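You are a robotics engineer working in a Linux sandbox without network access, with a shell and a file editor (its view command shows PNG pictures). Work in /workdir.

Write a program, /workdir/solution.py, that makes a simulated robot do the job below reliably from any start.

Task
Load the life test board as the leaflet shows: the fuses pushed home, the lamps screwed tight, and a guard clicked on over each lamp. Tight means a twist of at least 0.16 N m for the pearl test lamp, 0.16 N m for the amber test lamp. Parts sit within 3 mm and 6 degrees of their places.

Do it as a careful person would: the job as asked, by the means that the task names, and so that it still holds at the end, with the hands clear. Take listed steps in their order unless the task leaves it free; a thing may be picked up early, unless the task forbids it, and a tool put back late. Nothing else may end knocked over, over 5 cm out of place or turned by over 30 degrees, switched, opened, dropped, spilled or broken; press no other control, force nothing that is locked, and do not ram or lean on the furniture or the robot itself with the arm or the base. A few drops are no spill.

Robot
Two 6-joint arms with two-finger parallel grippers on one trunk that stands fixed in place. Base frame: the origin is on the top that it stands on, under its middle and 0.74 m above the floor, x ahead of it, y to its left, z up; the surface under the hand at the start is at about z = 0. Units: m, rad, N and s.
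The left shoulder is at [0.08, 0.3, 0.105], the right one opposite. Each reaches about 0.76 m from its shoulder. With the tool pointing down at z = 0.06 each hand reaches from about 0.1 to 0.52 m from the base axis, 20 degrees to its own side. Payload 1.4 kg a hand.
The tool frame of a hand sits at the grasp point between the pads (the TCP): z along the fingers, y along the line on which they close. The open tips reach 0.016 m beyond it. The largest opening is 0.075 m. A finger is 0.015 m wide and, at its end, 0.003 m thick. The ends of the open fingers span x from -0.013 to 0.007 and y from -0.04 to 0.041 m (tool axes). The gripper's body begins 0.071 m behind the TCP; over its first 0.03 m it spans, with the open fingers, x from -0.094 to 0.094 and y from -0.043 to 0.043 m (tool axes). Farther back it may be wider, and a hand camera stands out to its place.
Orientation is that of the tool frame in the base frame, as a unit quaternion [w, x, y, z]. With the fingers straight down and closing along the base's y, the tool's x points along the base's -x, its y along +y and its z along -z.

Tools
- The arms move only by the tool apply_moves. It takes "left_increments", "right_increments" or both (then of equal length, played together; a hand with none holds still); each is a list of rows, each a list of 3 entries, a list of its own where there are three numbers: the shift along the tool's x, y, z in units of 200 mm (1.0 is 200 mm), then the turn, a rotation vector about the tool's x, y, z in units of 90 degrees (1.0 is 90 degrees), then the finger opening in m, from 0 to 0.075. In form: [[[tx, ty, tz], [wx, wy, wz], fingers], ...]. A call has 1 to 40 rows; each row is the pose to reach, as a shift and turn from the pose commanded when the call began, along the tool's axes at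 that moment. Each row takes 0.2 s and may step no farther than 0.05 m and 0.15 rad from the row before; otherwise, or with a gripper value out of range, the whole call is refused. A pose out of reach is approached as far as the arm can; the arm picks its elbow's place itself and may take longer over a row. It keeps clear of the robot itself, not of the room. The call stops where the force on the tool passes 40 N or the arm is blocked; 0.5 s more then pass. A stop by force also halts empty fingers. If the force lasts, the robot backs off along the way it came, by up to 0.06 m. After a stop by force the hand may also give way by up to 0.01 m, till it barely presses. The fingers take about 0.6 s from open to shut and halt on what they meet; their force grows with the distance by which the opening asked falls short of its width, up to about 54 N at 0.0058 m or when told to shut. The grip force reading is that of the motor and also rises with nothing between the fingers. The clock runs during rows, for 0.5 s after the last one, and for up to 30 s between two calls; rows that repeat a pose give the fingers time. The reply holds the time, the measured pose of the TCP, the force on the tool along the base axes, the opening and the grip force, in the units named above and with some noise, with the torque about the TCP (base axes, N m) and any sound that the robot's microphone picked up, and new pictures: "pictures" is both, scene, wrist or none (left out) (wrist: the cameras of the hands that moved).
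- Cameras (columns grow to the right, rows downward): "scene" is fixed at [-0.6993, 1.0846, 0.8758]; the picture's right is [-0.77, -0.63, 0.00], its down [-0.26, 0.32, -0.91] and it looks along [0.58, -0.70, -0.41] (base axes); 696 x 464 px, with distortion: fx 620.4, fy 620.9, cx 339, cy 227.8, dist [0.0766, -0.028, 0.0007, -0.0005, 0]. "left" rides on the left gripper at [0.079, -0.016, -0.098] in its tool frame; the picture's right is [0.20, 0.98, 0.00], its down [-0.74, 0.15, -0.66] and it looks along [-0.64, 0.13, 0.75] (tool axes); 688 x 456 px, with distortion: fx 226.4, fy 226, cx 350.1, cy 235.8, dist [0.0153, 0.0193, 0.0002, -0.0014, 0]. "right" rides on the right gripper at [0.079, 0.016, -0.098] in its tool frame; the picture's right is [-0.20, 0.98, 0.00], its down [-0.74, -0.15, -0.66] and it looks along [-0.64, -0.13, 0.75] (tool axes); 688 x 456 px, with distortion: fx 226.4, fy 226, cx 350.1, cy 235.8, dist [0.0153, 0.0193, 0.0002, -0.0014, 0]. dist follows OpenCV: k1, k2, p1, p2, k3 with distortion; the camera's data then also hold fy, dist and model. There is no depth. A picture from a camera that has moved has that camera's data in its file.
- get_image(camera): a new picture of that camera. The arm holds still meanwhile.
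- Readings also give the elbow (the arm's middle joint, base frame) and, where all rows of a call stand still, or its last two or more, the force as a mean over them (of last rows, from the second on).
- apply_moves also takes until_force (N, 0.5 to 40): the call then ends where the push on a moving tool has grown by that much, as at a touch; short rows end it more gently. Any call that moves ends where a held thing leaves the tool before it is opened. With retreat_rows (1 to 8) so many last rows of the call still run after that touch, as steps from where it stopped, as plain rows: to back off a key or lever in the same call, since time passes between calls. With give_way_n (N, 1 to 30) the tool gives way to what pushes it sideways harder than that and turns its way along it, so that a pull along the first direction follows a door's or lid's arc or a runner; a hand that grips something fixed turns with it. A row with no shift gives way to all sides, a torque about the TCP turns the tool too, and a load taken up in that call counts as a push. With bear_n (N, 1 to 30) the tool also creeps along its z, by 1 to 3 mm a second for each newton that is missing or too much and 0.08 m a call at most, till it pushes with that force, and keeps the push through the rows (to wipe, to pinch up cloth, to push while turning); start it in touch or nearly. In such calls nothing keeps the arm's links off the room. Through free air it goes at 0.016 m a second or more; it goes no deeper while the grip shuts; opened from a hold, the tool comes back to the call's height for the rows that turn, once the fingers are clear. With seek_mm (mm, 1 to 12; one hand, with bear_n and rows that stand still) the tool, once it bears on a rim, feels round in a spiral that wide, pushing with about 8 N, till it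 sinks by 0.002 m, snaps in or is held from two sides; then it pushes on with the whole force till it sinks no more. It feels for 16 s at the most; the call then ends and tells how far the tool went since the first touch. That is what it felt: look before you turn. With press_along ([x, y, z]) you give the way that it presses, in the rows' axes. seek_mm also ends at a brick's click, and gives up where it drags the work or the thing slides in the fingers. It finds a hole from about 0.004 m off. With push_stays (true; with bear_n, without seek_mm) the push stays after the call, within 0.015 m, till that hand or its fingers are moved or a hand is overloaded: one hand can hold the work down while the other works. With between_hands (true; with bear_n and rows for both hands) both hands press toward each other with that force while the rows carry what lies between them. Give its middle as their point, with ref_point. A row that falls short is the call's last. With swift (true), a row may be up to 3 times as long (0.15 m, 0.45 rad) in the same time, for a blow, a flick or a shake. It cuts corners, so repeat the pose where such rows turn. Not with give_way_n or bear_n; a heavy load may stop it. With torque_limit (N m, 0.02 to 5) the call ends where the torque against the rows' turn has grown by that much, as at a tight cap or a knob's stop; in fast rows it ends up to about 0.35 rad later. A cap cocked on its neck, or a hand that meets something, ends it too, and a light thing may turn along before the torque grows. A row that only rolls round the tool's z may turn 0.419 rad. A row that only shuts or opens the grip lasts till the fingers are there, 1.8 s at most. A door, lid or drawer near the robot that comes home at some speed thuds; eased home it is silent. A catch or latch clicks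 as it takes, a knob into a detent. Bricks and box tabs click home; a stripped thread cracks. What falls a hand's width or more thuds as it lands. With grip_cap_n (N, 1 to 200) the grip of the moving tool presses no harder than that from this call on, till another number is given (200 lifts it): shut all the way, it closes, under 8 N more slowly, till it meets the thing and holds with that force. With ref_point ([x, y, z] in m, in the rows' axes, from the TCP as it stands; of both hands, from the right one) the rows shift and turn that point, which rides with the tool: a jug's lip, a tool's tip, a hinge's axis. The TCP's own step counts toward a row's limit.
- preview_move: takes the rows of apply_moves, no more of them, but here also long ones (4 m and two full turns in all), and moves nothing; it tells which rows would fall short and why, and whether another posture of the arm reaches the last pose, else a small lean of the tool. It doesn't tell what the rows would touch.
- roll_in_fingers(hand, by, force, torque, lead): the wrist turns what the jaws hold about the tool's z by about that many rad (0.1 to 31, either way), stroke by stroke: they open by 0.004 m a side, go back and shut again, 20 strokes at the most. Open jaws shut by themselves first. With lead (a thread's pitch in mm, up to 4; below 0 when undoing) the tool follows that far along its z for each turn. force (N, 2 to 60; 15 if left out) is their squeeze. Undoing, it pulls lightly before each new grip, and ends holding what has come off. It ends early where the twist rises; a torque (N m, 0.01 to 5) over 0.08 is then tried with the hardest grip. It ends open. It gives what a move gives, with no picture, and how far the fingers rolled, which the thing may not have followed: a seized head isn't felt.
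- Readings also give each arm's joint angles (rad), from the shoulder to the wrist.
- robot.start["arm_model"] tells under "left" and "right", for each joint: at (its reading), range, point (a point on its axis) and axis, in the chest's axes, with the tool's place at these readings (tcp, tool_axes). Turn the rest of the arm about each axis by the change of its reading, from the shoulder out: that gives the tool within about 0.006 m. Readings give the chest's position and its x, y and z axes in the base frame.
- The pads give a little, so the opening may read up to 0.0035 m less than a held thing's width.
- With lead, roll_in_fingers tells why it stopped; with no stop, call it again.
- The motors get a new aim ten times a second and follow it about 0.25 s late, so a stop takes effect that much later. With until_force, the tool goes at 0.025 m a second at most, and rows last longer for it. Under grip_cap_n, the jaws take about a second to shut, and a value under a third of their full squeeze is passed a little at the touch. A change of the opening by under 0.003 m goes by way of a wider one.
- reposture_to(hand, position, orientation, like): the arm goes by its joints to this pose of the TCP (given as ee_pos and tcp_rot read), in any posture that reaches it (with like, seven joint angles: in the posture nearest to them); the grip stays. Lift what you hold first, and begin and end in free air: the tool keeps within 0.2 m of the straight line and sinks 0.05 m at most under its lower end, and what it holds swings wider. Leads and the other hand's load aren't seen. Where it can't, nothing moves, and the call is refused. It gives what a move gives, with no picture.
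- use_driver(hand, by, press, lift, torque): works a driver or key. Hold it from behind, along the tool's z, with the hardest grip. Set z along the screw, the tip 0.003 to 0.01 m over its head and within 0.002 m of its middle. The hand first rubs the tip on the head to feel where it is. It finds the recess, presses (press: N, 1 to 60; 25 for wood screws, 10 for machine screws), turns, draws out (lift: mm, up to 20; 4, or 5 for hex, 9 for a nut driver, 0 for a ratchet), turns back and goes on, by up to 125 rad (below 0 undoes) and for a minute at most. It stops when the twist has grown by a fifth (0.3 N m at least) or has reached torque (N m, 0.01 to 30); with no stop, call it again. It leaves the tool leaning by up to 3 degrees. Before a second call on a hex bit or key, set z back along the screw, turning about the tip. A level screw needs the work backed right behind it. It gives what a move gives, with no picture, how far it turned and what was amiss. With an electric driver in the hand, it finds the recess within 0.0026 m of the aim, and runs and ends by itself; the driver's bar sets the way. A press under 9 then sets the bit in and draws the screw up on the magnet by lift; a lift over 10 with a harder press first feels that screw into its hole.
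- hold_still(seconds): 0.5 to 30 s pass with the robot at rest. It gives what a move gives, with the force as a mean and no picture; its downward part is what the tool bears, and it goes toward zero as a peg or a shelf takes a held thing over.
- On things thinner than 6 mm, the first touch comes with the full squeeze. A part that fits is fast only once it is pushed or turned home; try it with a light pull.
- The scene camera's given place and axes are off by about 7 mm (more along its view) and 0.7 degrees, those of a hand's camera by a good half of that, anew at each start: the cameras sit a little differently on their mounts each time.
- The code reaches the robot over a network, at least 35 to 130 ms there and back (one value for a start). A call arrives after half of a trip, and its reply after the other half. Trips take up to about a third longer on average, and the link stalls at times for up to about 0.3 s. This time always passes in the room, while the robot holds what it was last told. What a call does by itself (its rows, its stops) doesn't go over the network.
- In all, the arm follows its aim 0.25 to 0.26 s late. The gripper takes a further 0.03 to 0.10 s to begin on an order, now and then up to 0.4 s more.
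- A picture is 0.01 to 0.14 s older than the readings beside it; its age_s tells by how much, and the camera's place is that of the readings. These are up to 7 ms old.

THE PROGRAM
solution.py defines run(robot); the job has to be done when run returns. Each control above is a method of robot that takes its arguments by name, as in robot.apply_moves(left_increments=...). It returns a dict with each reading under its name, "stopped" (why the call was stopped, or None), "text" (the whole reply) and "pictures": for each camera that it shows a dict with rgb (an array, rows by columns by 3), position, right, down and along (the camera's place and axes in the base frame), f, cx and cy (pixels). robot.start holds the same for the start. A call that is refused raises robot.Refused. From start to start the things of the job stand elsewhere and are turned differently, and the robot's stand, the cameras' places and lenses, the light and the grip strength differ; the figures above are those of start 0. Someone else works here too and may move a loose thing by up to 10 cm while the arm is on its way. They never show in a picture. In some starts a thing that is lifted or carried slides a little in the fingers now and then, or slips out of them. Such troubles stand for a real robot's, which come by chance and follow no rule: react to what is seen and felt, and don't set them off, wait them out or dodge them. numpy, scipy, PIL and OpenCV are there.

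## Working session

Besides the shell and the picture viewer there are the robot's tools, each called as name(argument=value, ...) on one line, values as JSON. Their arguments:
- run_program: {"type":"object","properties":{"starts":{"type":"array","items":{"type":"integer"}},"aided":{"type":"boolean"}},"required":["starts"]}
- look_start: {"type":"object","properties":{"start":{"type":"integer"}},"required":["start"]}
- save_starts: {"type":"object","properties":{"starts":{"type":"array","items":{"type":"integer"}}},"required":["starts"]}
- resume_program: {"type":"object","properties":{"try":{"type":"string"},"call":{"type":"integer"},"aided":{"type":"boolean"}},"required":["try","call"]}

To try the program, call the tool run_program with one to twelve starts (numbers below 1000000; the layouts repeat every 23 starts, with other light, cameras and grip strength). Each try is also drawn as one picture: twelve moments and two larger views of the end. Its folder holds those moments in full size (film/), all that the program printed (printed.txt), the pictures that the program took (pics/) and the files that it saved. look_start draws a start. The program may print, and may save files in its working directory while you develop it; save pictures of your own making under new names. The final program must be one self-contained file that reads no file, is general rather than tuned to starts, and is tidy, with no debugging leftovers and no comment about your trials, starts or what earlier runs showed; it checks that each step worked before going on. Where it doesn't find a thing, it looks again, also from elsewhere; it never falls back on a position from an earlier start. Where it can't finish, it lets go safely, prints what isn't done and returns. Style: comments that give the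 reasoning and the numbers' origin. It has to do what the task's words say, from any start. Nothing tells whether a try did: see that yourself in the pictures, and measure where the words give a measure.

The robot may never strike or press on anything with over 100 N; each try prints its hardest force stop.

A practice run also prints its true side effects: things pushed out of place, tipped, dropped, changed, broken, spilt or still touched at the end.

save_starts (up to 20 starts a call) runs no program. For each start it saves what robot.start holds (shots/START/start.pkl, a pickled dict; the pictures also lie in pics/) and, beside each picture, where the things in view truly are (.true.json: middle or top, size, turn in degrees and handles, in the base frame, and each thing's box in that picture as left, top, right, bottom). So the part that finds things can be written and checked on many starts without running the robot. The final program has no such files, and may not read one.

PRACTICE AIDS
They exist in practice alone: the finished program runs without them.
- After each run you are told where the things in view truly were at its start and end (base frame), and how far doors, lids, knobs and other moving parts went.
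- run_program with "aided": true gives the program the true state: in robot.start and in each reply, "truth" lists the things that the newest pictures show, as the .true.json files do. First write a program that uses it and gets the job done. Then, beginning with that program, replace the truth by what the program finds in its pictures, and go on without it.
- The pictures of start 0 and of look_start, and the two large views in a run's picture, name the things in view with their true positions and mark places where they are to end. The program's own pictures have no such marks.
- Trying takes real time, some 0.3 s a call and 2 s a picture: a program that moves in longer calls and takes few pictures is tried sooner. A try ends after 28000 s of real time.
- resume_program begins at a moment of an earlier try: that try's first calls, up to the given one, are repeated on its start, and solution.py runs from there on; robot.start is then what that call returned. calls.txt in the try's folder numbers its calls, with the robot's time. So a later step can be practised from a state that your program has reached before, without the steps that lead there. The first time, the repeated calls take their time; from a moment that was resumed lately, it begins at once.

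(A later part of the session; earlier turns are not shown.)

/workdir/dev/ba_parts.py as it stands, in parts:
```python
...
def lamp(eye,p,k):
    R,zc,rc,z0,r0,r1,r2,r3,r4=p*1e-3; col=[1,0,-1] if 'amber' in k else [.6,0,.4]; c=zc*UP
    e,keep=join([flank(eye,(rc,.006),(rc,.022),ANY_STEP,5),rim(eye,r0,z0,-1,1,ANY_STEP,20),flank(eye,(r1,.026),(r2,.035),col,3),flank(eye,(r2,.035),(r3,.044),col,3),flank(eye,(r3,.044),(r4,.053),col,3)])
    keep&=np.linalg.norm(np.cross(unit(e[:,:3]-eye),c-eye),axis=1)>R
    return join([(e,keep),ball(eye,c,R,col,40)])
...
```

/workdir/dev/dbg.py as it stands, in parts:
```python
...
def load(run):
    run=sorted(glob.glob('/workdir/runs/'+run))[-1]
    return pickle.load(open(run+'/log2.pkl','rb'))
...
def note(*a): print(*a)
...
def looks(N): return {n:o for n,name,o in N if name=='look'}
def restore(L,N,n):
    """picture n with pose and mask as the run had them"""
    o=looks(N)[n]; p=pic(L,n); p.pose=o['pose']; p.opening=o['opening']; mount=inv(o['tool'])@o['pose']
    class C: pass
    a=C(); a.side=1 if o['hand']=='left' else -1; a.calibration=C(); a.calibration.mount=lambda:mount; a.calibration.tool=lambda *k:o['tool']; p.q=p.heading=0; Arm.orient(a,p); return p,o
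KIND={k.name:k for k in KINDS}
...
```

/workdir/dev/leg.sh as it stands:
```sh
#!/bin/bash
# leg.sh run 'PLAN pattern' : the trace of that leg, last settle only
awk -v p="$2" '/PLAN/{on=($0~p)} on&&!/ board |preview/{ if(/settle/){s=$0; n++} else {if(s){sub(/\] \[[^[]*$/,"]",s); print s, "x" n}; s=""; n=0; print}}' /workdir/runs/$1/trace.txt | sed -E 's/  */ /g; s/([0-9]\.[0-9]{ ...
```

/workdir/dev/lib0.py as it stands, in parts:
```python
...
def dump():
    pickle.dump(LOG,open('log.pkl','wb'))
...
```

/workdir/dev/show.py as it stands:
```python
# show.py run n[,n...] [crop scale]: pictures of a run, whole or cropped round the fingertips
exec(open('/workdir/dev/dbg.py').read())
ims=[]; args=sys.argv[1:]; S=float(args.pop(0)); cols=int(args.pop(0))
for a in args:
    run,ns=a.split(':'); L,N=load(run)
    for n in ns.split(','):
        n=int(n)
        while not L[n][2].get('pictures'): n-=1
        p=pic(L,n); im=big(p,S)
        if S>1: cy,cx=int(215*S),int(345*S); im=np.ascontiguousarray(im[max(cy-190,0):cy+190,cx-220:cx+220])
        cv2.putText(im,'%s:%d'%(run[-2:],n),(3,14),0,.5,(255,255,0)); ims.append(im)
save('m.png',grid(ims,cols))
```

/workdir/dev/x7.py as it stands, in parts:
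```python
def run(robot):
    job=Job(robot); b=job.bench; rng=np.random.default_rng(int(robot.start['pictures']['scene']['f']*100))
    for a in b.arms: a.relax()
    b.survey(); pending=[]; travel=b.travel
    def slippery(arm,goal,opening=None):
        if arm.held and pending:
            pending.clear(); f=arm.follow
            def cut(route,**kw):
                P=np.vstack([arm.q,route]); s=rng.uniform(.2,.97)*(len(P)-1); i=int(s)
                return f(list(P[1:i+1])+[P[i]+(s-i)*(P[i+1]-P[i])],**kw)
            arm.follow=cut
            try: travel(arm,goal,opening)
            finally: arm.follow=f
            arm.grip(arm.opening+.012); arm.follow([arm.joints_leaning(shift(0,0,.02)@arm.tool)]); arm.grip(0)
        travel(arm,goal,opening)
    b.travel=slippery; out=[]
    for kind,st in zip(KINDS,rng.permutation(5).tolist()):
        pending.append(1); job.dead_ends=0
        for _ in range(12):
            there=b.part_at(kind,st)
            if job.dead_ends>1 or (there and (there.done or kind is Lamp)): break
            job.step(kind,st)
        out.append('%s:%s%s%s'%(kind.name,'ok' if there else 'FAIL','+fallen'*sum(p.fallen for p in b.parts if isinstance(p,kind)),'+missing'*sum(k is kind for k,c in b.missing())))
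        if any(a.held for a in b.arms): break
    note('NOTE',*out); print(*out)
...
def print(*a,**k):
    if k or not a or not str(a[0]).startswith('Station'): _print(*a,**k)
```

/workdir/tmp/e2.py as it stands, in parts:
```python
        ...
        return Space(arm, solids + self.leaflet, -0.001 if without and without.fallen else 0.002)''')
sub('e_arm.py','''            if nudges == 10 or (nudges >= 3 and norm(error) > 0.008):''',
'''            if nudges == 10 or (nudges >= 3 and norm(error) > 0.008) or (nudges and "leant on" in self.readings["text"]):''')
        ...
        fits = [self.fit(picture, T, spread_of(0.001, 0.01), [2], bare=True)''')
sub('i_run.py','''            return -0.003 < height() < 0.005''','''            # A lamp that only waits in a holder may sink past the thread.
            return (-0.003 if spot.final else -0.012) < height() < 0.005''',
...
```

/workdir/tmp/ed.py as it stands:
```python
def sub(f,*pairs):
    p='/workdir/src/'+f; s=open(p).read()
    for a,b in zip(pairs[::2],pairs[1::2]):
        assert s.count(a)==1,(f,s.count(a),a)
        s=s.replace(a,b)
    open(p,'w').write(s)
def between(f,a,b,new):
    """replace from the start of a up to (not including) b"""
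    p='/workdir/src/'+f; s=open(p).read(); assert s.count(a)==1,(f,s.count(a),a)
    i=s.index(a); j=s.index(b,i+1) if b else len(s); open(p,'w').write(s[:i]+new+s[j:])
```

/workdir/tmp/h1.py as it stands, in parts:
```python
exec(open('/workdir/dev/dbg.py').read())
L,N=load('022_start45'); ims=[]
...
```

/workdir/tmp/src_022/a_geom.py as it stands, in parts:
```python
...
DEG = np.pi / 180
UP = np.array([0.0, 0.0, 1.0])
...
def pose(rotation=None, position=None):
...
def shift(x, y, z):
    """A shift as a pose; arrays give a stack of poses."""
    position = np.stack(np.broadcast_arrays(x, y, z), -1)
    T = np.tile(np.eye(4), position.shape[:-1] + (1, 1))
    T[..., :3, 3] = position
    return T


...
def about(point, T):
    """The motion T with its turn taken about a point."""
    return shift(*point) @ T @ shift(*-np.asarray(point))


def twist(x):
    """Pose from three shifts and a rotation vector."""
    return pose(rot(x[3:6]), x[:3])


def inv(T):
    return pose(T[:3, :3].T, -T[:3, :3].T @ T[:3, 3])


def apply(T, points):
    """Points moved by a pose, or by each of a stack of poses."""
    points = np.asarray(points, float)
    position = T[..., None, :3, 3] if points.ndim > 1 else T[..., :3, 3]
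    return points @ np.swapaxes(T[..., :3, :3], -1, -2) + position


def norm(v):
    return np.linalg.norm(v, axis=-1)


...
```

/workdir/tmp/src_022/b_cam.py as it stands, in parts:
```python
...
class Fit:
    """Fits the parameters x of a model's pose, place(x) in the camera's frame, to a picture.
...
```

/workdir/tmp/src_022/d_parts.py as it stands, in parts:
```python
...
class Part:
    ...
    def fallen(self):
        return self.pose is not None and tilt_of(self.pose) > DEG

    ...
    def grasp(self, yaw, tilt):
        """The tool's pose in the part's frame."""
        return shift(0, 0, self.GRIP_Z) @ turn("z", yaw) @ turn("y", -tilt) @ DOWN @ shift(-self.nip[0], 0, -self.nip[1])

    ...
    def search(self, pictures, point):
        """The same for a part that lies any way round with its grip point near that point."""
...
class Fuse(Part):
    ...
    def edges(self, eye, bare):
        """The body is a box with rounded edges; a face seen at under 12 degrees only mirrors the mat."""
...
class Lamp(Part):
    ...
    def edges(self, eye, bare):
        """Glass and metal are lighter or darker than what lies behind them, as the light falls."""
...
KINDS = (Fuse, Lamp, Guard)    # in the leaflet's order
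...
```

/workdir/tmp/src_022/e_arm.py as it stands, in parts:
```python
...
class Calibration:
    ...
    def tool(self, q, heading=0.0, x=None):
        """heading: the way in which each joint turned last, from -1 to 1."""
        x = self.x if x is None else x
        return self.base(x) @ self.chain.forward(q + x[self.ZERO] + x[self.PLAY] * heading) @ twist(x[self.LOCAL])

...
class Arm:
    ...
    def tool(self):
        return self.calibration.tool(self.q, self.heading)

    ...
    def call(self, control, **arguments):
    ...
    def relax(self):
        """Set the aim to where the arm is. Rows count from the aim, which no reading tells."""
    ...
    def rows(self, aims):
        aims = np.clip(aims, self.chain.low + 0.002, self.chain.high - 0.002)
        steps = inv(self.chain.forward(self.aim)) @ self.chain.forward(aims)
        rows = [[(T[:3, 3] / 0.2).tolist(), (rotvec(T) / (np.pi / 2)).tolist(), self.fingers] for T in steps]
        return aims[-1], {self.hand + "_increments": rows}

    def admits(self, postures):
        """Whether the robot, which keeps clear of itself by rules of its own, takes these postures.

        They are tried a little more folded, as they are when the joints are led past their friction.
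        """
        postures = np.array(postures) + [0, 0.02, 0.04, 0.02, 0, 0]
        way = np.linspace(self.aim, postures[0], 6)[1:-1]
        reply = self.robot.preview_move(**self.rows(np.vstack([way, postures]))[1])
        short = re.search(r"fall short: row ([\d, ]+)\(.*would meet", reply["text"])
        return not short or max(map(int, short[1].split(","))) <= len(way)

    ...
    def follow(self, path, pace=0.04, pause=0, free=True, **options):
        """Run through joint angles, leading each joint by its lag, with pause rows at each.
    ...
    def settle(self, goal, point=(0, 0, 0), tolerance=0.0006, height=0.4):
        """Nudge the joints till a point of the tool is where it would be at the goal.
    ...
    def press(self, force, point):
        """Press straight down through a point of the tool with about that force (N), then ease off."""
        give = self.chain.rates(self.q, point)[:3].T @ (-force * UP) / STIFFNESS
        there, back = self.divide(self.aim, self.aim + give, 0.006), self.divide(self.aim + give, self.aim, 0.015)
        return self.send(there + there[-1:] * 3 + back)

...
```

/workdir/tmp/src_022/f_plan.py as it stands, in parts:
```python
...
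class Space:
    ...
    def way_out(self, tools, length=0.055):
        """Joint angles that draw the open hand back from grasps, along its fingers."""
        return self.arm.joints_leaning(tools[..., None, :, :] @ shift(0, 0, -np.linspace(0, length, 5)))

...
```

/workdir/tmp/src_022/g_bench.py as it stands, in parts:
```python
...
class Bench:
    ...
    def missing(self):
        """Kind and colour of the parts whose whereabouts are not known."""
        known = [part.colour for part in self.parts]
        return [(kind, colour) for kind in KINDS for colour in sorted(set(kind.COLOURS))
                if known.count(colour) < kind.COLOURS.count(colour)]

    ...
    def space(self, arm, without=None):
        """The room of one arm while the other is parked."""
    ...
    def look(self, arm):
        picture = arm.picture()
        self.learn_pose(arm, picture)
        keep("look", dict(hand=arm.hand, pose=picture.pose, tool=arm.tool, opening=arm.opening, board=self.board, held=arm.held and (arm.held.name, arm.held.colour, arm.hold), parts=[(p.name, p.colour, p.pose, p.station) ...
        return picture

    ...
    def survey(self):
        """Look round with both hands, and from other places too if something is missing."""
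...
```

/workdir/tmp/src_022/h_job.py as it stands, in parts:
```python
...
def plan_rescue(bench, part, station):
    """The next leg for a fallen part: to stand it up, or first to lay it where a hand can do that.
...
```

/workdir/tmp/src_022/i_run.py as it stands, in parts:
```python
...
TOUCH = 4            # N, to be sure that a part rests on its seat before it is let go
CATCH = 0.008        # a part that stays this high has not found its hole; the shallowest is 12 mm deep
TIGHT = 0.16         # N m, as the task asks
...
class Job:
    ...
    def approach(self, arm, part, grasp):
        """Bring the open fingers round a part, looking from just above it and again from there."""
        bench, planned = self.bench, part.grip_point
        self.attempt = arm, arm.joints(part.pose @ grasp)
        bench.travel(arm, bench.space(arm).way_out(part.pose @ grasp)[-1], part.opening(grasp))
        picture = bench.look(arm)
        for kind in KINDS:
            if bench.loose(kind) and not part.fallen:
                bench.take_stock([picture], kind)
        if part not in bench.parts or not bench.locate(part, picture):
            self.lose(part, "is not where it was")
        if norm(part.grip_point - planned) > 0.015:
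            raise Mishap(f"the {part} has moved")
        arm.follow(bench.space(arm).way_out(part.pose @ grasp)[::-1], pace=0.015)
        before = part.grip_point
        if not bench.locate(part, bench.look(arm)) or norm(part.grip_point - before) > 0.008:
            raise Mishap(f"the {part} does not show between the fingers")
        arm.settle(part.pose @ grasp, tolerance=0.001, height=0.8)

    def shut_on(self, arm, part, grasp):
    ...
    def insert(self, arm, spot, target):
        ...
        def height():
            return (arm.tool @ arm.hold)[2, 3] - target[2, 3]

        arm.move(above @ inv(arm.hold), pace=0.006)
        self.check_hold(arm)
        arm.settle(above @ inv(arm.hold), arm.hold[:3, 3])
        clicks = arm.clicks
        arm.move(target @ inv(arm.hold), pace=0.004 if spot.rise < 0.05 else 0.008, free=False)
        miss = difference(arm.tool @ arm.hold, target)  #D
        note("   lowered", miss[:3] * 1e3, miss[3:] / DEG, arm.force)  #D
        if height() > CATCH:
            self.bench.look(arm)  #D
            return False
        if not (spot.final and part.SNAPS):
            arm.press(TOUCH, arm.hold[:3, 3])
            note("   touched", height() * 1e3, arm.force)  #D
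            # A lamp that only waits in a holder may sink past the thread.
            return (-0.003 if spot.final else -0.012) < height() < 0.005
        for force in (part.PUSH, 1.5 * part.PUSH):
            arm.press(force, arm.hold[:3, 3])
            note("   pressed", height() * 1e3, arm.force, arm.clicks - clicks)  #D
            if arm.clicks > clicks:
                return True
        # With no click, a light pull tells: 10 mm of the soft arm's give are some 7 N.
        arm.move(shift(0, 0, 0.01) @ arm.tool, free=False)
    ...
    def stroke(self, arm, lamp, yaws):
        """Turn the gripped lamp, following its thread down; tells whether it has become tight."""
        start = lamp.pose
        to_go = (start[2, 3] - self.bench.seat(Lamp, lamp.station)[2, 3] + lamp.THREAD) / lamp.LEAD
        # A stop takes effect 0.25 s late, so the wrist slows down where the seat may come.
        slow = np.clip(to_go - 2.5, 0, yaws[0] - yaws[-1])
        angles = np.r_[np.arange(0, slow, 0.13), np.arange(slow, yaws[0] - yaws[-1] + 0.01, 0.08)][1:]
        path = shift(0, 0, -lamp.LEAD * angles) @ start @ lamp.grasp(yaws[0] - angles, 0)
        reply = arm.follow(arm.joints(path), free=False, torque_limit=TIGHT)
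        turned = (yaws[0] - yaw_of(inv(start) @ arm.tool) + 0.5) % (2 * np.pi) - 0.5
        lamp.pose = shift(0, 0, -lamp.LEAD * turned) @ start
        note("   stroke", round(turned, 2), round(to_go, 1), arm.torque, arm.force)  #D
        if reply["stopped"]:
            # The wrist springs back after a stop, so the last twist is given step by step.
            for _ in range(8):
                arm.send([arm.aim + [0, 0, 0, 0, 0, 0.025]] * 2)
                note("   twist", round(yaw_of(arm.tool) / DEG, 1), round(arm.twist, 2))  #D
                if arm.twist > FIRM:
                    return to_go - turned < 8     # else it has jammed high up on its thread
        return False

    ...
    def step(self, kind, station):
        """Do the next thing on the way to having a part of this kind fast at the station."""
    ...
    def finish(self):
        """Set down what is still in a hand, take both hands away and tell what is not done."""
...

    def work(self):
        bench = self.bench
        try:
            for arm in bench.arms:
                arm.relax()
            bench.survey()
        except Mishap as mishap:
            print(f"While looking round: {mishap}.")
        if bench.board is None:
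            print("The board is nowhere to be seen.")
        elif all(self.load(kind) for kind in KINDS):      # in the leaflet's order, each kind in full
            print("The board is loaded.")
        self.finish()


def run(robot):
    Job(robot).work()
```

View /workdir/tmp/m.png

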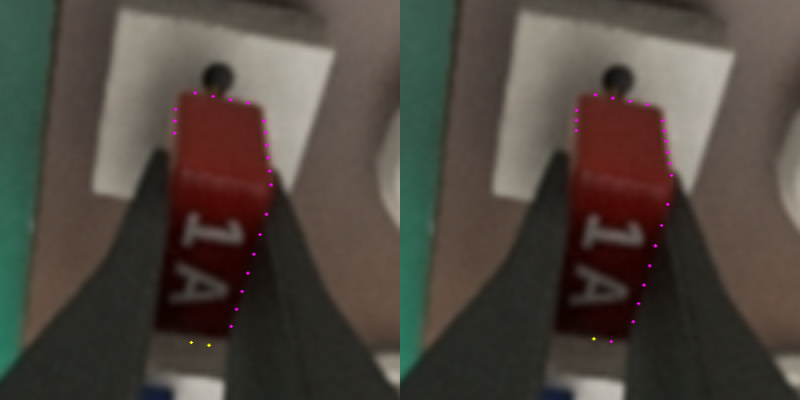

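```bash
cd /workdir/tmp && cat > h2.py <<'E'
exec(open('/workdir/dev/dbg.py').read())
import re
R=[]
for d in sorted(glob.glob('/workdir/runs/%s_*'%sys.argv[1])):
    L,N=load(d.split('/')[-1]); first=False
    for l in open(d+'/trace.txt'):
        if 'lifted' in l: first=True
        m=re.search(r'^\[(\d+).* hold .*TRUE \[(.*?)\] .* tilt (\d+)/\S+ yaw (-?\d+)/',l)
        if not m or not first: continue
        first=False; c=np.array(eval(m[2])); p,o=restore(L,N,int(m[1])); W=shift(.3,round(o['board'][1,3]*20)/20,0)@inv(o['board'])
        nm,col,H=o['held']; part=KIND[nm](col,None); cam=inv(p.pose)@o['tool']; centre=apply(H,part.GRIP_Z*UP)
        F=lambda sp,r,s=None:Fit(p,lambda e:part.edges(e,True),lambda x:cam@about(centre,twist(x))@H,sp,r,s,p.hidden_between)
        f=F([0.001, 0.0005, 0.001, part.WOBBLE, 0.03, part.WOBBLE],(5,3,2))
        g=max((F([0.006, 0.0007, 0.006, 2 * part.WOBBLE, 0.25, 2 * part.WOBBLE], (10, 7, 4, 3, 2), [x, 0, z, 0, swing, 0]) for x, z in ((0, 0), (0, 0.007), (0.006, 0.003), (-0.006, 0.003)) for swing in (0, 0.2, -0.2)), key=lambda f: f.score)
        err=lambda f:norm(apply(W@p.pose@f.pose,[0,0,{'fuse':.018,'lamp':.044,'guard':.057}[nm]])-c)*1e3
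        R.append((nm,d[-8:],m[1],f.share,(g.score-f.score)/g.count,err(f),err(g)))
pickle.dump(R,open('h2_%s.pkl'%sys.argv[1],'wb'))
E
export OMP_NUM_THREADS=1; python3 h2.py 018 & python3 h2.py 022; wait; python3 - <<'E'
import pickle,numpy as np
R=pickle.load(open('h2_018.pkl','rb'))+pickle.load(open('h2_022.pkl','rb'))
for k in('fuse','lamp','guard'):
    a=np.array([r[3:] for r in R if r[0]==k]); q=a[a[:,1]<.07]; print(k,len(a),'quiet',len(q),np.sqrt((q[:,2:]**2).mean(0)).round(2),q[:,2:].max(0).round(1))
    for r in sorted(R,key=lambda r:r[4]):
        if r[0]==k and (r[4]>=.09 or r[5]>2.5): print('   ',r[1][-3:],r[2],np.round(r[3:],2))
E
cd ..; dev/leg.sh 022_start51 'PLAN 3.*lamp' | grep "stroke\|MISH" | cut -c1-60| head -13;  dev/leg.sh 022_start41 'PLAN 5.*fuse' | head -4
```

```text
fuse 122 quiet 90 [0.93 1.07] [2.1 3.7]
    rt7 110 [0.96 0.09 1.06 0.78]
    rt2 129 [0.95 0.09 0.55 0.65]
    t47 87 [0.95 0.09 0.48 0.83]
    t60 116 [0.9  0.1  0.65 2.74]
    rt0 62 [0.83 0.1  0.91 0.94]
    t41 124 [0.95 0.1  0.76 2.16]
    t40 64 [0.73 0.13 1.6  2.5 ]
    t44 113 [0.91 0.14 1.59 0.64]
    t51 114 [0.92 0.17 0.29 1.18]
    t58 132 [0.83 0.17 1.02 0.81]
    t13 85 [0.86 0.17 0.89 2.89]
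    t44 87 [0.95 0.17 0.83 2.52]
    t54 89 [0.91 0.17 0.5  2.18]
    t45 40 [0.9  0.18 0.75 2.27]
    t43 90 [0.91 0.18 0.75 1.62]
    t60 41 [0.9  0.19 0.64 2.29]
    rt3 87 [0.9  0.21 0.29 2.05]
    t58 40 [0.83 0.21 0.49 1.18]
    t15 184 [0.9  0.22 0.86 2.3 ]
    t45 108 [0.91 0.23 3.24 1.88]
    t58 85 [0.83 0.23 0.77 2.59]
    t16 64 [0.83 0.23 2.03 4.09]
    t58 108 [0.88 0.25 2.84 0.74]
    t42 43 [0.86 0.26 0.31 4.03]
    t55 65 [0.86 0.28 0.29 2.41]
    t40 41 [0.86 0.32 3.55 1.58]
    t17 193 [0.33 0.42 7.44 1.14]
    t15 111 [0.85 0.46 0.62 1.82]
    t43 162 [1.   0.53 1.07 1.14]
    t17 619 [0.13 0.76 9.82 2.05]
    rt0 39 [ 0.12  0.9  13.7   1.68]
lamp 119 quiet 93 [0.66 1.05] [1.3 5.6]
    rt3 334 [0.78 0.1  0.43 0.51]
    t47 247 [0.88 0.1  0.7  0.96]
    t54 497 [0.73 0.1  1.08 3.27]
    t42 247 [0.82 0.11 1.19 0.8 ]
    t60 173 [0.82 0.11 0.11 0.21]
    rt0 533 [0.8  0.11 0.68 0.47]
    t55 330 [0.61 0.12 0.48 3.81]
    rt7 556 [0.84 0.12 0.76 0.6 ]
    rt4 271 [0.73 0.13 1.52 0.88]
    t54 414 [0.71 0.14 1.39 0.68]
    t54 330 [0.6  0.15 0.52 0.7 ]
    t13 552 [0.83 0.16 0.22 0.57]
    t54 249 [0.78 0.16 0.33 0.51]
    t44 244 [0.75 0.16 0.35 0.32]
    t16 309 [0.79 0.17 0.49 0.59]
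    rt4 362 [0.78 0.18 0.57 0.62]
    t45 519 [0.85 0.19 1.12 0.64]
    rt6 915 [0.6  0.24 1.23 0.89]
    t13 265 [0.74 0.24 1.12 1.  ]
    t16 613 [0.57 0.42 2.15 1.42]
guard 112 quiet 104 [1.52 1.55] [9.8 9.7]
    t43 674 [0.78 0.   3.2  3.13]
    t10 669 [0.77 0.01 9.82 9.73]
    t58 578 [0.75 0.03 2.77 2.54]
    rt7 661 [0.7  0.04 2.96 6.04]
    t16 811 [0.84 0.07 2.54 2.57]
    t58 628 [0.71 0.1  1.89 1.68]
    t40 700 [0.78 0.1  1.31 1.06]
    rt4 598 [0.53 0.22 2.26 1.5 ]
    t40 626 [ 0.09  0.66 13.42  2.9 ]
[361] stroke 1.56 16.6 [ 0.1 -0.1 0.1] [1.9 0.2 1.8]
[369] stroke 1.56 15.0 [ 0. -0.1 0.1] [ 2.5 -0.2 1.8]
[376] stroke 1.55 13.5 [ 0.2 -0.4 0.1] [ 0.7 -0.5 0.9]
[384] stroke 1.56 11.9 [ 0.1 -0.4 0. ] [ 1.1 -0.6 1.5]
[392] stroke 1.56 10.3 [0. 0.1 0.1] [1.9 0.6 1.1]
[399] stroke 1.55 8.8 [ 0. -0.2 0.1] [1.6 0.8 2.5]
[407] stroke 1.55 7.2 [ 0.2 -0.4 0.1] [ 0.7 -0.1 0.7]
[415] stroke 1.56 5.7 [ 0. -0.2 0.1] [2.7 0.9 1.9]
[420] MISHAP the pearl lamp does not get tight
[429] stroke 1.56 4.5 [-0. 0. 0.] [1.5 1.4 0.9]
[437] stroke 1.46 2.9 [-0.1 0.2 -0.1] [ 1. -0.2 0.7]
[453] stroke 0.07 1.5 [-0.1 -0. -0. ] [ 0. 0.1 -0.4]
[26] PLAN 5 right blue fuse [ 129.7 -170.8] yaw 0 tilt -10 to 4 [ 249. -268.5] cost 9.5
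[29] locate blue fuse 34 1.0 [-0.2 0.1 0.9] [-0. 0.3 0.3] TRUE [0.142, -0.166, 0.023] err [-0.9 0.7 2.4] tilt 0/0.3 yaw -5/-4.8
[31] locate blue fuse 13 0.38 [2.1 0.9 0.7] [-0. 0.1 8.2] TRUE [0.142, -0.162, 0.027] err [ 1.2 -2.4 -0.9] tilt 18/0.1 yaw -2/3.4
[31] MISHAP the blue fuse does not show between the fingers
```

```bash
cd /workdir/tmp && cat > a1.py <<'E'
exec(open('/workdir/dev/dbg.py').read())
import re
R={}
for d in sorted(glob.glob('/workdir/runs/022_*')):
    L,N=load(d.split('/')[-1]); K=looks(N); k=None
    for l in open(d+'/trace.txt'):
        m=re.search(r'PLAN.* (fuse|lamp|guard) .*yaw (-?\d+) tilt (-?\d+)',l)
        if m: k=0; kind=KIND[m[1]]; G=kind('red',None).grasp(int(m[2])*DEG,int(m[3])*DEG); key=(m[1],m[1]=='fuse' and abs(int(m[2]))==90); row=[]
        m=re.search(r'^\[(\d+).* locate .*TRUE \[(.*?)\]',l)
        if m and k is not None and k<2:
            o=K[int(m[1])]
            if k==0: c=apply(o['board']@inv(shift(.3,round(o['board'][1,3]*20)/20,0)),np.array(eval(m[2])))+(kind.GRIP_Z-{'fuse':.018,'lamp':.044,'guard':.057}[kind.name])*UP
            row+=list((apply(inv(o['tool']),c)-[kind.NIP[0],0,kind.NIP[1]])*1e3); k+=1
            if k==2:
                R.setdefault(key,[]).append(row)
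                if key==('fuse',False) and abs(row[4])>2.5: print(d[-2:],m[1],np.round(row,1))
for k in R: a=np.array(R[k]); print(k,len(a),np.sqrt((a[:,3:]**2).mean(0)).round(1),a[:,3:].min(0).round(1),a[:,3:].max(0).round(1))
E
python3 a1.py; cd ..; python3 dev/show.py 1 2 022_start41:29,31
```

```text
41 31 [ 1.2 -0.6 56.2 -4.6 -3.1 16.1]
('fuse', True) 33 [2.  1.5 1.5] [-3.3 -3.1 -0.1] [8.2 2.6 3.2]
('fuse', False) 28 [2.  1.1 3.7] [-5.1 -3.1 -0.7] [ 0.7  1.9 16.1]
('lamp', False) 60 [1.7 2.  1.6] [-5.3 -5.6 -3.9] [2.5 3.1 4.2]
('guard', False) 61 [1.8 1.9 1.6] [-3.3 -7.3 -4.2] [5.8 4.2 2.3]
```

View /workdir/tmp/m.png

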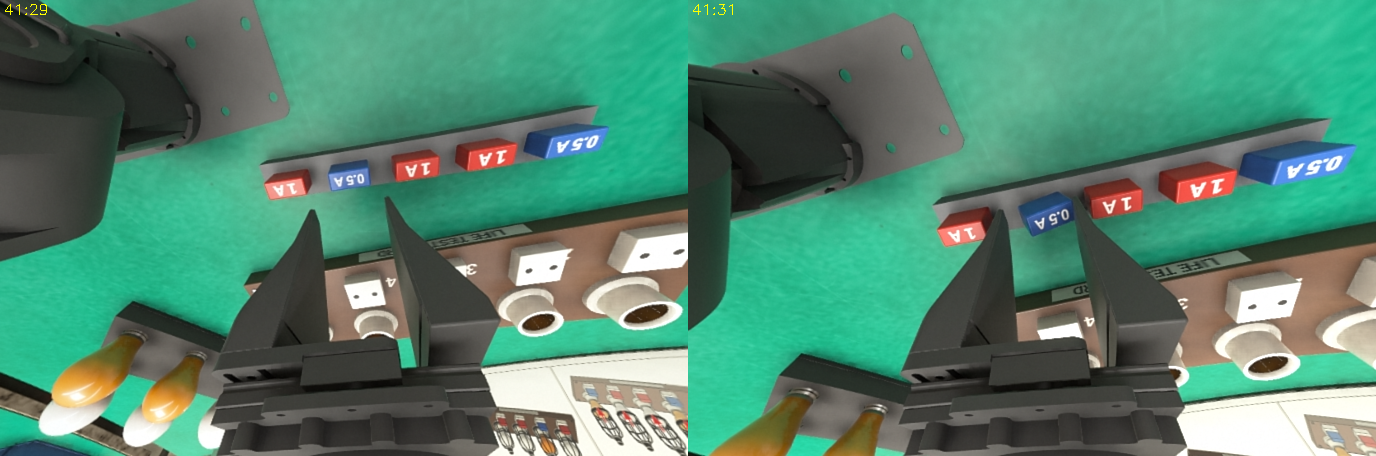

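```bash
cd /workdir/tmp && cat > e3.py <<'E'
from ed import *
sub('i_run.py',
'''        arm.follow(bench.space(arm).way_out(part.pose @ grasp)[::-1], pace=0.015)
''','''        # Halfway down, the tips are about to pass the part, with as little as 5 mm to spare.
        way = bench.space(arm).way_out(part.pose @ grasp)[::-1]
        arm.follow(way[:3], pace=0.015)
        arm.settle(arm.calibration.tool(way[2], arm.heading), tolerance=0.002, height=0.2)
        arm.follow(way[3:], pace=0.01)
''',
'''CATCH = 0.008        # a part that stays this high has not found its hole; the shallowest is 12 mm deep''',
'''CATCH = 0.0095       # a fuse stands 7 mm high on its catch, and 12 mm if it has missed the holes''',
'''        if height() > CATCH:
            self.bench.look(arm)  #D
            return False
        if not (spot.final and part.SNAPS):
            arm.press(TOUCH, arm.hold[:3, 3])
            note("   touched", height() * 1e3, arm.force)  #D
''','''        snaps = spot.final and part.SNAPS
        if height() > CATCH or not snaps:
            arm.press(TOUCH, arm.hold[:3, 3])
            note("   touched", height() * 1e3, arm.force)  #D
        if height() > CATCH:
            return False
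        if not snaps:
''',
'''        for _ in range(8):
            self.shut_on(arm, lamp, grasps[0])''','''        for _ in range(int(lamp.THREAD / lamp.LEAD / (yaws[0] - yaws[-1])) + 4):
            self.shut_on(arm, lamp, grasps[0])''')
E
python3 e3.py; cd ..; cat src/a_geom.py; sed -n '1,/^def crease_edge/p' src/b_cam.py; sed -n '/^def find_edges/,/^class Fit/p' src/b_cam.py; sed -n '1,/^def find_leaflet/p' src/c_board.py
```

```text
import re
from collections import namedtuple
from itertools import product

import cv2
import numpy as np
from scipy.ndimage import gaussian_filter1d
from scipy.optimize import linear_sum_assignment
from scipy.sparse.csgraph import dijkstra
from scipy.spatial.transform import Rotation

# ---------------------------------------------------------------- geometry
# A pose is a 4 x 4 matrix. Lengths are in m and angles in rad.

DEG = np.pi / 180
UP = np.array([0.0, 0.0, 1.0])
HANDS = ("left", "right")


def rot(vector):
    return cv2.Rodrigues(np.asarray(vector, float))[0]


def rotvec(matrix):
    return Rotation.from_matrix(matrix[:3, :3]).as_rotvec()


def pose(rotation=None, position=None):
    T = np.eye(4)
    if rotation is not None:
        T[:3, :3] = rotation[:3, :3]
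    if position is not None:
        T[:3, 3] = position
    return T


def shift(x, y, z):
    """A shift as a pose; arrays give a stack of poses."""
    position = np.stack(np.broadcast_arrays(x, y, z), -1)
    T = np.tile(np.eye(4), position.shape[:-1] + (1, 1))
    T[..., :3, 3] = position
    return T


def turn(axis, angle):
    """A turn about the axis "x", "y" or "z" as a pose; an array gives a stack of poses."""
    i, j = {"x": (1, 2), "y": (2, 0), "z": (0, 1)}[axis]
    T = np.tile(np.eye(4), np.shape(angle) + (1, 1))
    T[..., i, i] = T[..., j, j] = np.cos(angle)
    T[..., j, i] = np.sin(angle)
    T[..., i, j] = -T[..., j, i]
    return T


def about(point, T):
    """The motion T with its turn taken about a point."""
    return shift(*point) @ T @ shift(*-np.asarray(point))


def twist(x):
    """Pose from three shifts and a rotation vector."""
    return pose(rot(x[3:6]), x[:3])


def inv(T):
    return pose(T[:3, :3].T, -T[:3, :3].T @ T[:3, 3])


def apply(T, points):
    """Points moved by a pose, or by each of a stack of poses."""
    points = np.asarray(points, float)
    position = T[..., None, :3, 3] if points.ndim > 1 else T[..., :3, 3]
    return points @ np.swapaxes(T[..., :3, :3], -1, -2) + position


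def norm(v):
    return np.linalg.norm(v, axis=-1)


def unit(v):
    return v / (np.linalg.norm(v, axis=-1, keepdims=True) + 1e-12)


def wrap(angle):
    return (angle + np.pi) % (2 * np.pi) - np.pi


def yaw_of(T):
    """Turn about the vertical, read from the y axis: it is level in parts and tool alike."""
    return np.arctan2(-T[0, 1], T[1, 1])


def tilt_of(T):
    return np.arccos(np.clip(T[2, 2], -1, 1))


def nearest_rotation(matrix):
    u, _, vt = np.linalg.svd(matrix)
    return u @ vt


def difference(A, B):
    """Shift and rotation vector that lead from pose B to pose A, in their common frame."""
    return np.r_[A[:3, 3] - B[:3, 3], rotvec(A[:3, :3] @ B[:3, :3].T)]


def moved(T, d):
    """The inverse of difference."""
    return pose(rot(d[3:]) @ T[:3, :3], T[:3, 3] + d[:3])


def solid(T, z_low, z_high, half_x=0.0, half_y=0.0, radius=0.0):
    """For keeping clear, a body is a few solids: boxes (pose, half sizes) rounded off by a radius."""
    return T @ shift(0, 0, (z_low + z_high) / 2), np.array([half_x, half_y, (z_high - z_low) / 2]), radius


def spread_of(shift_spread, turn_spread):
    """The covariance of a pose from its standard deviations."""
    return np.diag(np.repeat([shift_spread, turn_spread], 3) ** 2)


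def jacobian(function, x, step=1e-6):
    y = function(x)
    return y, np.stack([(function(x + step * e) - y) / step for e in np.eye(len(x))], -1)


# ---------------------------------------------------------------- pictures
# Things are measured by laying the edges of a model over a picture. An edge point is a row of
# twelve numbers: its place, its tangent, the direction that leads out across it, and the mix of
# R, G and B that falls in that direction.

BRIGHT = np.array([0.33, 0.34, 0.33])
DARK = -BRIGHT
REDDISH = np.array([1.0, -1.0, 0.0])
BLUISH = np.array([0.0, -1.0, 1.0])
ANY_STEP = np.zeros(3)     # for shiny metal, which may be lighter or darker than its background


class Picture:
    def __init__(self, data):
        self.rgb = np.asarray(data["rgb"], np.float32)
        self.height, self.width = self.rgb.shape[:2]
        self.focal = np.array([data["f"], data.get("fy", data["f"])], float)
        self.centre = np.array([data["cx"], data["cy"]], float)
        self.dist = np.array(data.get("dist", np.zeros(5)), float)
        axes = np.c_[data["right"], data["down"], data["along"]]
        self.read = pose(nearest_rotation(axes), data["position"])   # by the motors
        self.pose = self.read                                        # best estimate
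        self.hidden = np.zeros((self.height, self.width), np.uint8)  # covered by the gripper
        self.hidden_between = self.hidden.copy()                     # the same for a thing between the fingers

    def pixels(self, points):
        """Pixels of points given in the camera's frame."""
        z = np.maximum(points[..., 2], 1e-3)
        x, y = points[..., 0] / z, points[..., 1] / z
        x, y = np.clip(x, -9, 9), np.clip(y, -9, 9)
        r2 = np.minimum(x * x + y * y, 6)    # the lens formula holds only near the picture
        k1, k2, p1, p2, k3 = self.dist
        gain = 1 + r2 * (k1 + r2 * (k2 + r2 * k3))
        u = x * gain + 2 * p1 * x * y + p2 * (r2 + 2 * x * x)
        v = y * gain + p1 * (r2 + 2 * y * y) + 2 * p2 * x * y
        return np.stack([u, v], -1) * self.focal + self.centre

    def project(self, points):
        return self.pixels(apply(inv(self.pose), points))

    def on_level(self, pixels, z):
        """Where the rays through these pixels meet the level z."""
        K = np.array([[self.focal[0], 0, self.centre[0]], [0, self.focal[1], self.centre[1]], [0, 0, 1]])
        pixels = np.asarray(pixels, float).reshape(-1, 1, 2)
        flat = cv2.undistortPointsIter(pixels, K, self.dist, None, None, (3, 30, 1e-6))[:, 0]
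        rays = np.c_[flat, np.ones(len(flat))] @ self.pose[:3, :3].T
        return self.pose[:3, 3] + rays * ((z - self.pose[2, 3]) / np.minimum(rays[:, 2], -1e-3))[:, None]

    def free(self, pixels, hidden=None):
        """Which pixels are in the picture and not covered."""
        hidden = self.hidden if hidden is None else hidden
        u, v = pixels[..., 0], pixels[..., 1]
        inside = (u > 3) & (u < self.width - 4) & (v > 3) & (v < self.height - 4)
        rows = np.clip(v + 0.5, 0, self.height - 1).astype(int)
        columns = np.clip(u + 0.5, 0, self.width - 1).astype(int)
        return inside & (hidden[rows, columns] == 0)

    def sample(self, pixels, image=None):
        image = self.rgb if image is None else image
        grid = np.asarray(pixels, np.float32)
        if grid.ndim == 2:
            return self.sample(grid[None], image)[0]
        return cv2.remap(image, grid[..., 0], grid[..., 1], cv2.INTER_LINEAR,
                         borderMode=cv2.BORDER_REPLICATE)

    def cover(self, mask, points, margin=3):
        """Mark the outline of a convex body (points in the camera's frame) in a mask."""
        points = points[points[:, 2] > 0.01]
        if len(points) > 2:
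            hull = cv2.convexHull(np.round(self.pixels(points)).astype(np.int32))
            cv2.fillConvexPoly(mask, hull, 1)
            if margin:
                cv2.polylines(mask, [hull], True, 1, 2 * margin)


def is_colour(rgb, name):
    """Colour classes by ratios, wide enough for shade, glare and the cameras' colour casts."""
    red, green, blue = np.moveaxis(rgb, -1, 0)
    if name == "red":
        return (red > np.minimum(1.8 * green + 10, green + 80)) & (blue > 0.6 * green)
    if name == "blue":
        return (blue > 1.2 * green + 8) & (blue > 1.4 * red + 8)
    if name == "amber":
        return (red > 1.12 * green + 5) & (green > 1.45 * blue + 5)
    if name == "pearl":
        return (rgb.min(-1) > 0.68 * rgb.max(-1)) & (green > 125)
    if name == "green":
        return (green > 1.3 * red + 15) & (green > blue)
    return (rgb.max(-1) < 110) & (np.abs(green - red) < 30)     # black


def top_view(picture, z, cell):
    """The picture laid on the level z of the bench within reach: places, colours, which are seen."""
    x, y = np.meshgrid(np.arange(0.0, 0.62, cell), np.arange(-0.8, 0.85, cell), indexing="ij")
    places = np.stack([x, y, np.full_like(x, z)], -1)
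    local = apply(inv(picture.pose), places)
    pixels = picture.pixels(local)
    return places, picture.sample(pixels), picture.free(pixels) & (local[..., 2] > 0.02)


def peaks(score, count, radius, least):
    """The highest cells of a map that reach a least value, at least radius cells apart."""
    score, found = score.copy(), []
    for _ in range(count):
        i, j = np.unravel_index(score.argmax(), score.shape)
        if score[i, j] < least:
            break
        found.append((float(score[i, j]), i, j))
        cv2.circle(score, (int(j), int(i)), radius, -1e9, -1)
    return found


def line_edge(a, b, outward, colour, count, trim=0.12):
    a, b = np.asarray(a, float), np.asarray(b, float)
    t = np.linspace(trim, 1 - trim, count)[:, None]
    return np.c_[a + t * (b - a), np.tile(np.r_[unit(b - a), outward, colour], (count, 1))]


def arc_edge(centre, radius, colour, count, middle=0.0, half=np.pi):
    """Points of a level circle within half of the bearing middle."""
    a = middle + half * (2 * (np.arange(count) + 0.5) / count - 1)
    out = np.c_[np.cos(a), np.sin(a), 0 * a]
    return np.c_[np.asarray(centre) + radius * out, np.cross(UP, out), out, np.tile(colour, (count, 1))]


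def crease_edge(eye, points, tangent, a, b, colour, grazing=0.0):
def find_edges(picture, edges, T, reach, hidden):
    """Search across each model edge (T: model to camera) for the step in colour that it makes.

    Gives which points are in view, which of them were found, where, and the edges' normals.
    """
    points = apply(T, edges[:, :3])
    at = picture.pixels(points)
    along = unit(picture.pixels(points + 1e-4 * edges[:, 3:6] @ T[:3, :3].T) - at)
    out = picture.pixels(points + 1e-4 * edges[:, 6:9] @ T[:3, :3].T) - at
    normal = np.c_[along[:, 1], -along[:, 0]]
    normal *= np.sign((normal * out).sum(1))[:, None]
    steps = np.arange(-reach - 2, reach + 2.01, 0.5)
    line = at[:, None] + steps[None, :, None] * normal[:, None]
    profile = sum(picture.sample(line + k * along[:, None]) for k in (-0.8, 0, 0.8)) / 3
    slope, colour = -2 * gaussian_filter1d(profile, 1.4, axis=1, order=1), edges[:, None, 9:12]
    fall = np.where(colour.any(2), (slope * colour).sum(2), np.abs(slope).mean(2))
    inner = fall[:, 1:-1]
    peak = (inner >= fall[:, :-2]) & (inner > fall[:, 2:]) & (np.abs(steps[1:-1]) <= reach)
    # Steps under 3 grey levels a pixel are grain; of the others, near and strong ones win.
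    score = np.sqrt(np.where(peak & (inner > 3), inner, 0)) * np.exp(-0.5 * (steps[1:-1] / reach) ** 2)
    i, j = np.arange(len(edges)), score.argmax(1) + 1
    a, b, c = fall[i, j - 1], fall[i, j], fall[i, j + 1]
    offset = steps[j] + np.clip(0.25 * (a - c) / np.minimum(a - 2 * b + c, -1e-6), -0.5, 0.5)
    visible = (points[:, 2] > 0.02) & picture.free(at, hidden)
    return visible, visible & (score.max(1) > 0), at + offset[:, None] * normal, normal


class Fit:
# ---------------------------------------------------------------- the board
# Its frame lies on the bench under its middle, x from the fuse bases to the lamp holders and
# y towards station 1. The sizes are measured in hand camera pictures taken from many sides.

BOARD_HALF = (0.065, 0.210)
BOARD_TOP = 0.022
STATION_Y = (0.16, 0.08, 0.0, -0.08, -0.16)
STATIONS = range(len(STATION_Y))
BASE_X, BASE_HALF, BASE_TOP = -0.036, 0.018, BOARD_TOP + 0.014     # fuse bases
PIN_Y, HOLE_RADIUS = 0.0095, 0.0026
HOLDER_X, HOLDER_RADIUS, HOLDER_TOP = 0.024, 0.0192, BOARD_TOP + 0.0273   # lamp holders
BORE_RADIUS, BORE_TOP = 0.0142, BOARD_TOP + 0.024
FLANGE_RADIUS, FLANGE_TOP = 0.0257, BOARD_TOP + 0.005


def board_edges(eye, fused=(), lamped=(), guarded=()):
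    """The board's edges, without those that the parts at the named stations cover."""
    edges = []
    w, l = BOARD_HALF
    for s in (1, -1):
        for a, b, out, count in (([s * w, -l], [s * w, l], [s, 0, 0], 40),
                                 ([-w, s * l], [w, s * l], [0, s, 0], 14)):
            # The brown top meets either the green mat or the board's own shaded side.
            facing = np.dot(eye[:2] - a, out[:2])
            if facing < 0 or facing > 0.04:
                colour = REDDISH if facing < 0 else np.array([0.9, -0.3, 0.0])
                edges.append(line_edge(a + [BOARD_TOP], b + [BOARD_TOP], out, colour, count, 0.03))
    for station, y in enumerate(STATION_Y):
        top = np.array([BASE_X, y, BASE_TOP])
        for out in np.array([[1, 0, 0], [-1, 0, 0], [0, 1, 0], [0, -1, 0]]):
            middle, side = top + BASE_HALF * out, BASE_HALF * np.array([-out[1], out[0], 0])
            edges.append(line_edge(middle - side, middle + side, out, BRIGHT, 6))
        if station not in fused:
            edges += [arc_edge(top + [0, s * PIN_Y, 0], HOLE_RADIUS, DARK, 8) for s in (1, -1)]
        away = np.arctan2(y - eye[1], HOLDER_X - eye[0])
        if station not in guarded:
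            edges.append(arc_edge([HOLDER_X, y, HOLDER_TOP], HOLDER_RADIUS, BRIGHT, 24))
            edges.append(arc_edge([HOLDER_X, y, FLANGE_TOP], FLANGE_RADIUS, BRIGHT, 12, away + np.pi, 1.7))
        if station not in lamped:
            edges.append(arc_edge([HOLDER_X, y, BORE_TOP], BORE_RADIUS, [0, 0, -1], 12, away, 1.5))
    return np.vstack(edges)


def board_guesses(picture, cell=0.004):
    """Likely board poses: a brown slab on green with two rows of pale spots."""
    places, rgb, seen = top_view(picture, BOARD_TOP + 0.006, cell)
    red, green, blue = np.moveaxis(rgb, -1, 0)
    mat = seen & is_colour(rgb, "green")
    brown = seen & (red > 1.10 * green + 3) & (red < 2.1 * green) & (blue > 0.55 * green)
    pale = seen & ~mat & ~brown & (green > 120)
    u, v = np.meshgrid(*[np.arange(-n, n + 1) * cell for n in (40, 64)], indexing="ij")
    guesses = []
    for yaw in np.arange(-24, 25, 4) * DEG:
        x, y = u * np.cos(yaw) + v * np.sin(yaw), v * np.cos(yaw) - u * np.sin(yaw)
        beyond = np.maximum(np.abs(x) - BOARD_HALF[0], np.abs(y) - BOARD_HALF[1])
        aside = np.abs(y[..., None] - STATION_Y).min(-1)
        base = (aside < BASE_HALF) & (np.abs(x - BASE_X) < BASE_HALF)
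        holder = np.hypot(aside, x - HOLDER_X) < FLANGE_RADIUS
        slab, border = (beyond < 0) * 1.0, ((beyond > 0) & (beyond < 0.02)) * 1.0
        bare = slab * ~(base | holder)
        kernels = ((brown, bare - 1.5 * base - holder - border), (mat, 0.5 * border - slab),
                   (pale, base + 0.5 * holder - 0.5 * bare))
        score = sum(cv2.filter2D(kind.astype(np.float32), -1, kernel, borderType=cv2.BORDER_CONSTANT)
                    for kind, kernel in kernels)
        guesses += [(value, places[i, j], yaw) for value, i, j in peaks(score, 3, 10, 250)]
    kept = []
    for _, place, yaw in sorted(guesses, key=lambda g: -g[0]):
        if all(norm(place[:2] - T[:2, 3]) > 0.04 for T in kept):
            kept.append(shift(place[0], place[1], 0) @ turn("z", yaw))
    return kept[:3]


def find_board(picture):
    """Best fit of the board in a picture whose pose is known only roughly, or None."""
    fits = []
    for guess in board_guesses(picture):
        centre = inv(picture.pose) @ guess
        # The hand may lean by some degrees from its reading, so several leans are tried.
        for lean in ((0, 0), (4, 0), (-4, 0), (0, 4), (0, -4)):
            fits.append(Fit(picture, board_edges, lambda x: centre @ twist(x), [0.02] * 3 + [0.1] * 3,
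                            (12, 10, 8, 6, 4, 3, 2), start=np.r_[0, 0, 0, np.array(lean) * DEG, 0]))
            if fits[-1].share > 0.85:
                break
    return max(fits, key=lambda f: f.score, default=None)


def find_leaflet(places, paper, cell):
```

```bash
cd /workdir/tmp && cat > e4.py <<'E'
from ed import *
sub('e_arm.py','reply = self.robot.preview_move(**self.rows(np.vstack([way, postures]))[1])','reply = self.call("preview_move", **self.rows(np.vstack([way, postures]))[1])')
between('i_run.py','    def work(self):','def run(robot)','''    def begin(self):
        """Find the board, looking round up to three times; tells whether it was found."""
        for _ in range(3):
            try:
                for arm in self.bench.arms:
                    arm.relax()
                self.bench.survey()
            except Mishap as mishap:
                print(f"While looking round: {mishap}.")
            if self.bench.board is not None:
                return True
        print("The board is nowhere to be seen.")
        return False


''')
between('i_run.py','def run(robot)',None,'''def run(robot):
    job = Job(robot)
    if job.begin() and all(job.load(kind) for kind in KINDS):      # in the leaflet's order, each kind in full
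        print("The board is loaded.")
    job.finish()
''')
E
python3 e4.py; python3 - <<'E'
exec(open('/workdir/dev/dbg.py').read())
L,N=load('022_start43'); print({tuple(r) for n,k,r in L if n=='preview_move'}); print({tuple(r) for n,k,r in L if n=='get_image'})
E
cd ..; python3 - <<'E'
s=open('dev/x7.py').read()
a=s.index("        for _ in range(12):"); b=s.index("        if any(a.held")
s=s[:a]+'''        for _ in range(16):
            held=any(a.held for a in b.arms); fallen=[p for p in b.parts if p.fallen and isinstance(p,kind)]
            if not (pending or held or job.troubled or job.searching):
                if not fallen or np.isinf(plan_rescue(b,fallen[0],st).cost): break
            job.step(kind,st)
        out.append('%s:%s%s'%(kind.name,'+fallen'*len(fallen),'+missing'*sum(k is kind for k,c in b.missing())))
'''+s[b:]
open('dev/x7.py','w').write(s)
E
dev/mk.sh x7.py
```

```text
{('stopped', 'text', 'left hand would fall short', 'truth', 'pictures'), ('stopped', 'text', 'every row is in reach', 'truth', 'pictures')}
{('stopped', 'text', 'taken', 'truth', 'pictures')}
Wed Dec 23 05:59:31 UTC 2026
```

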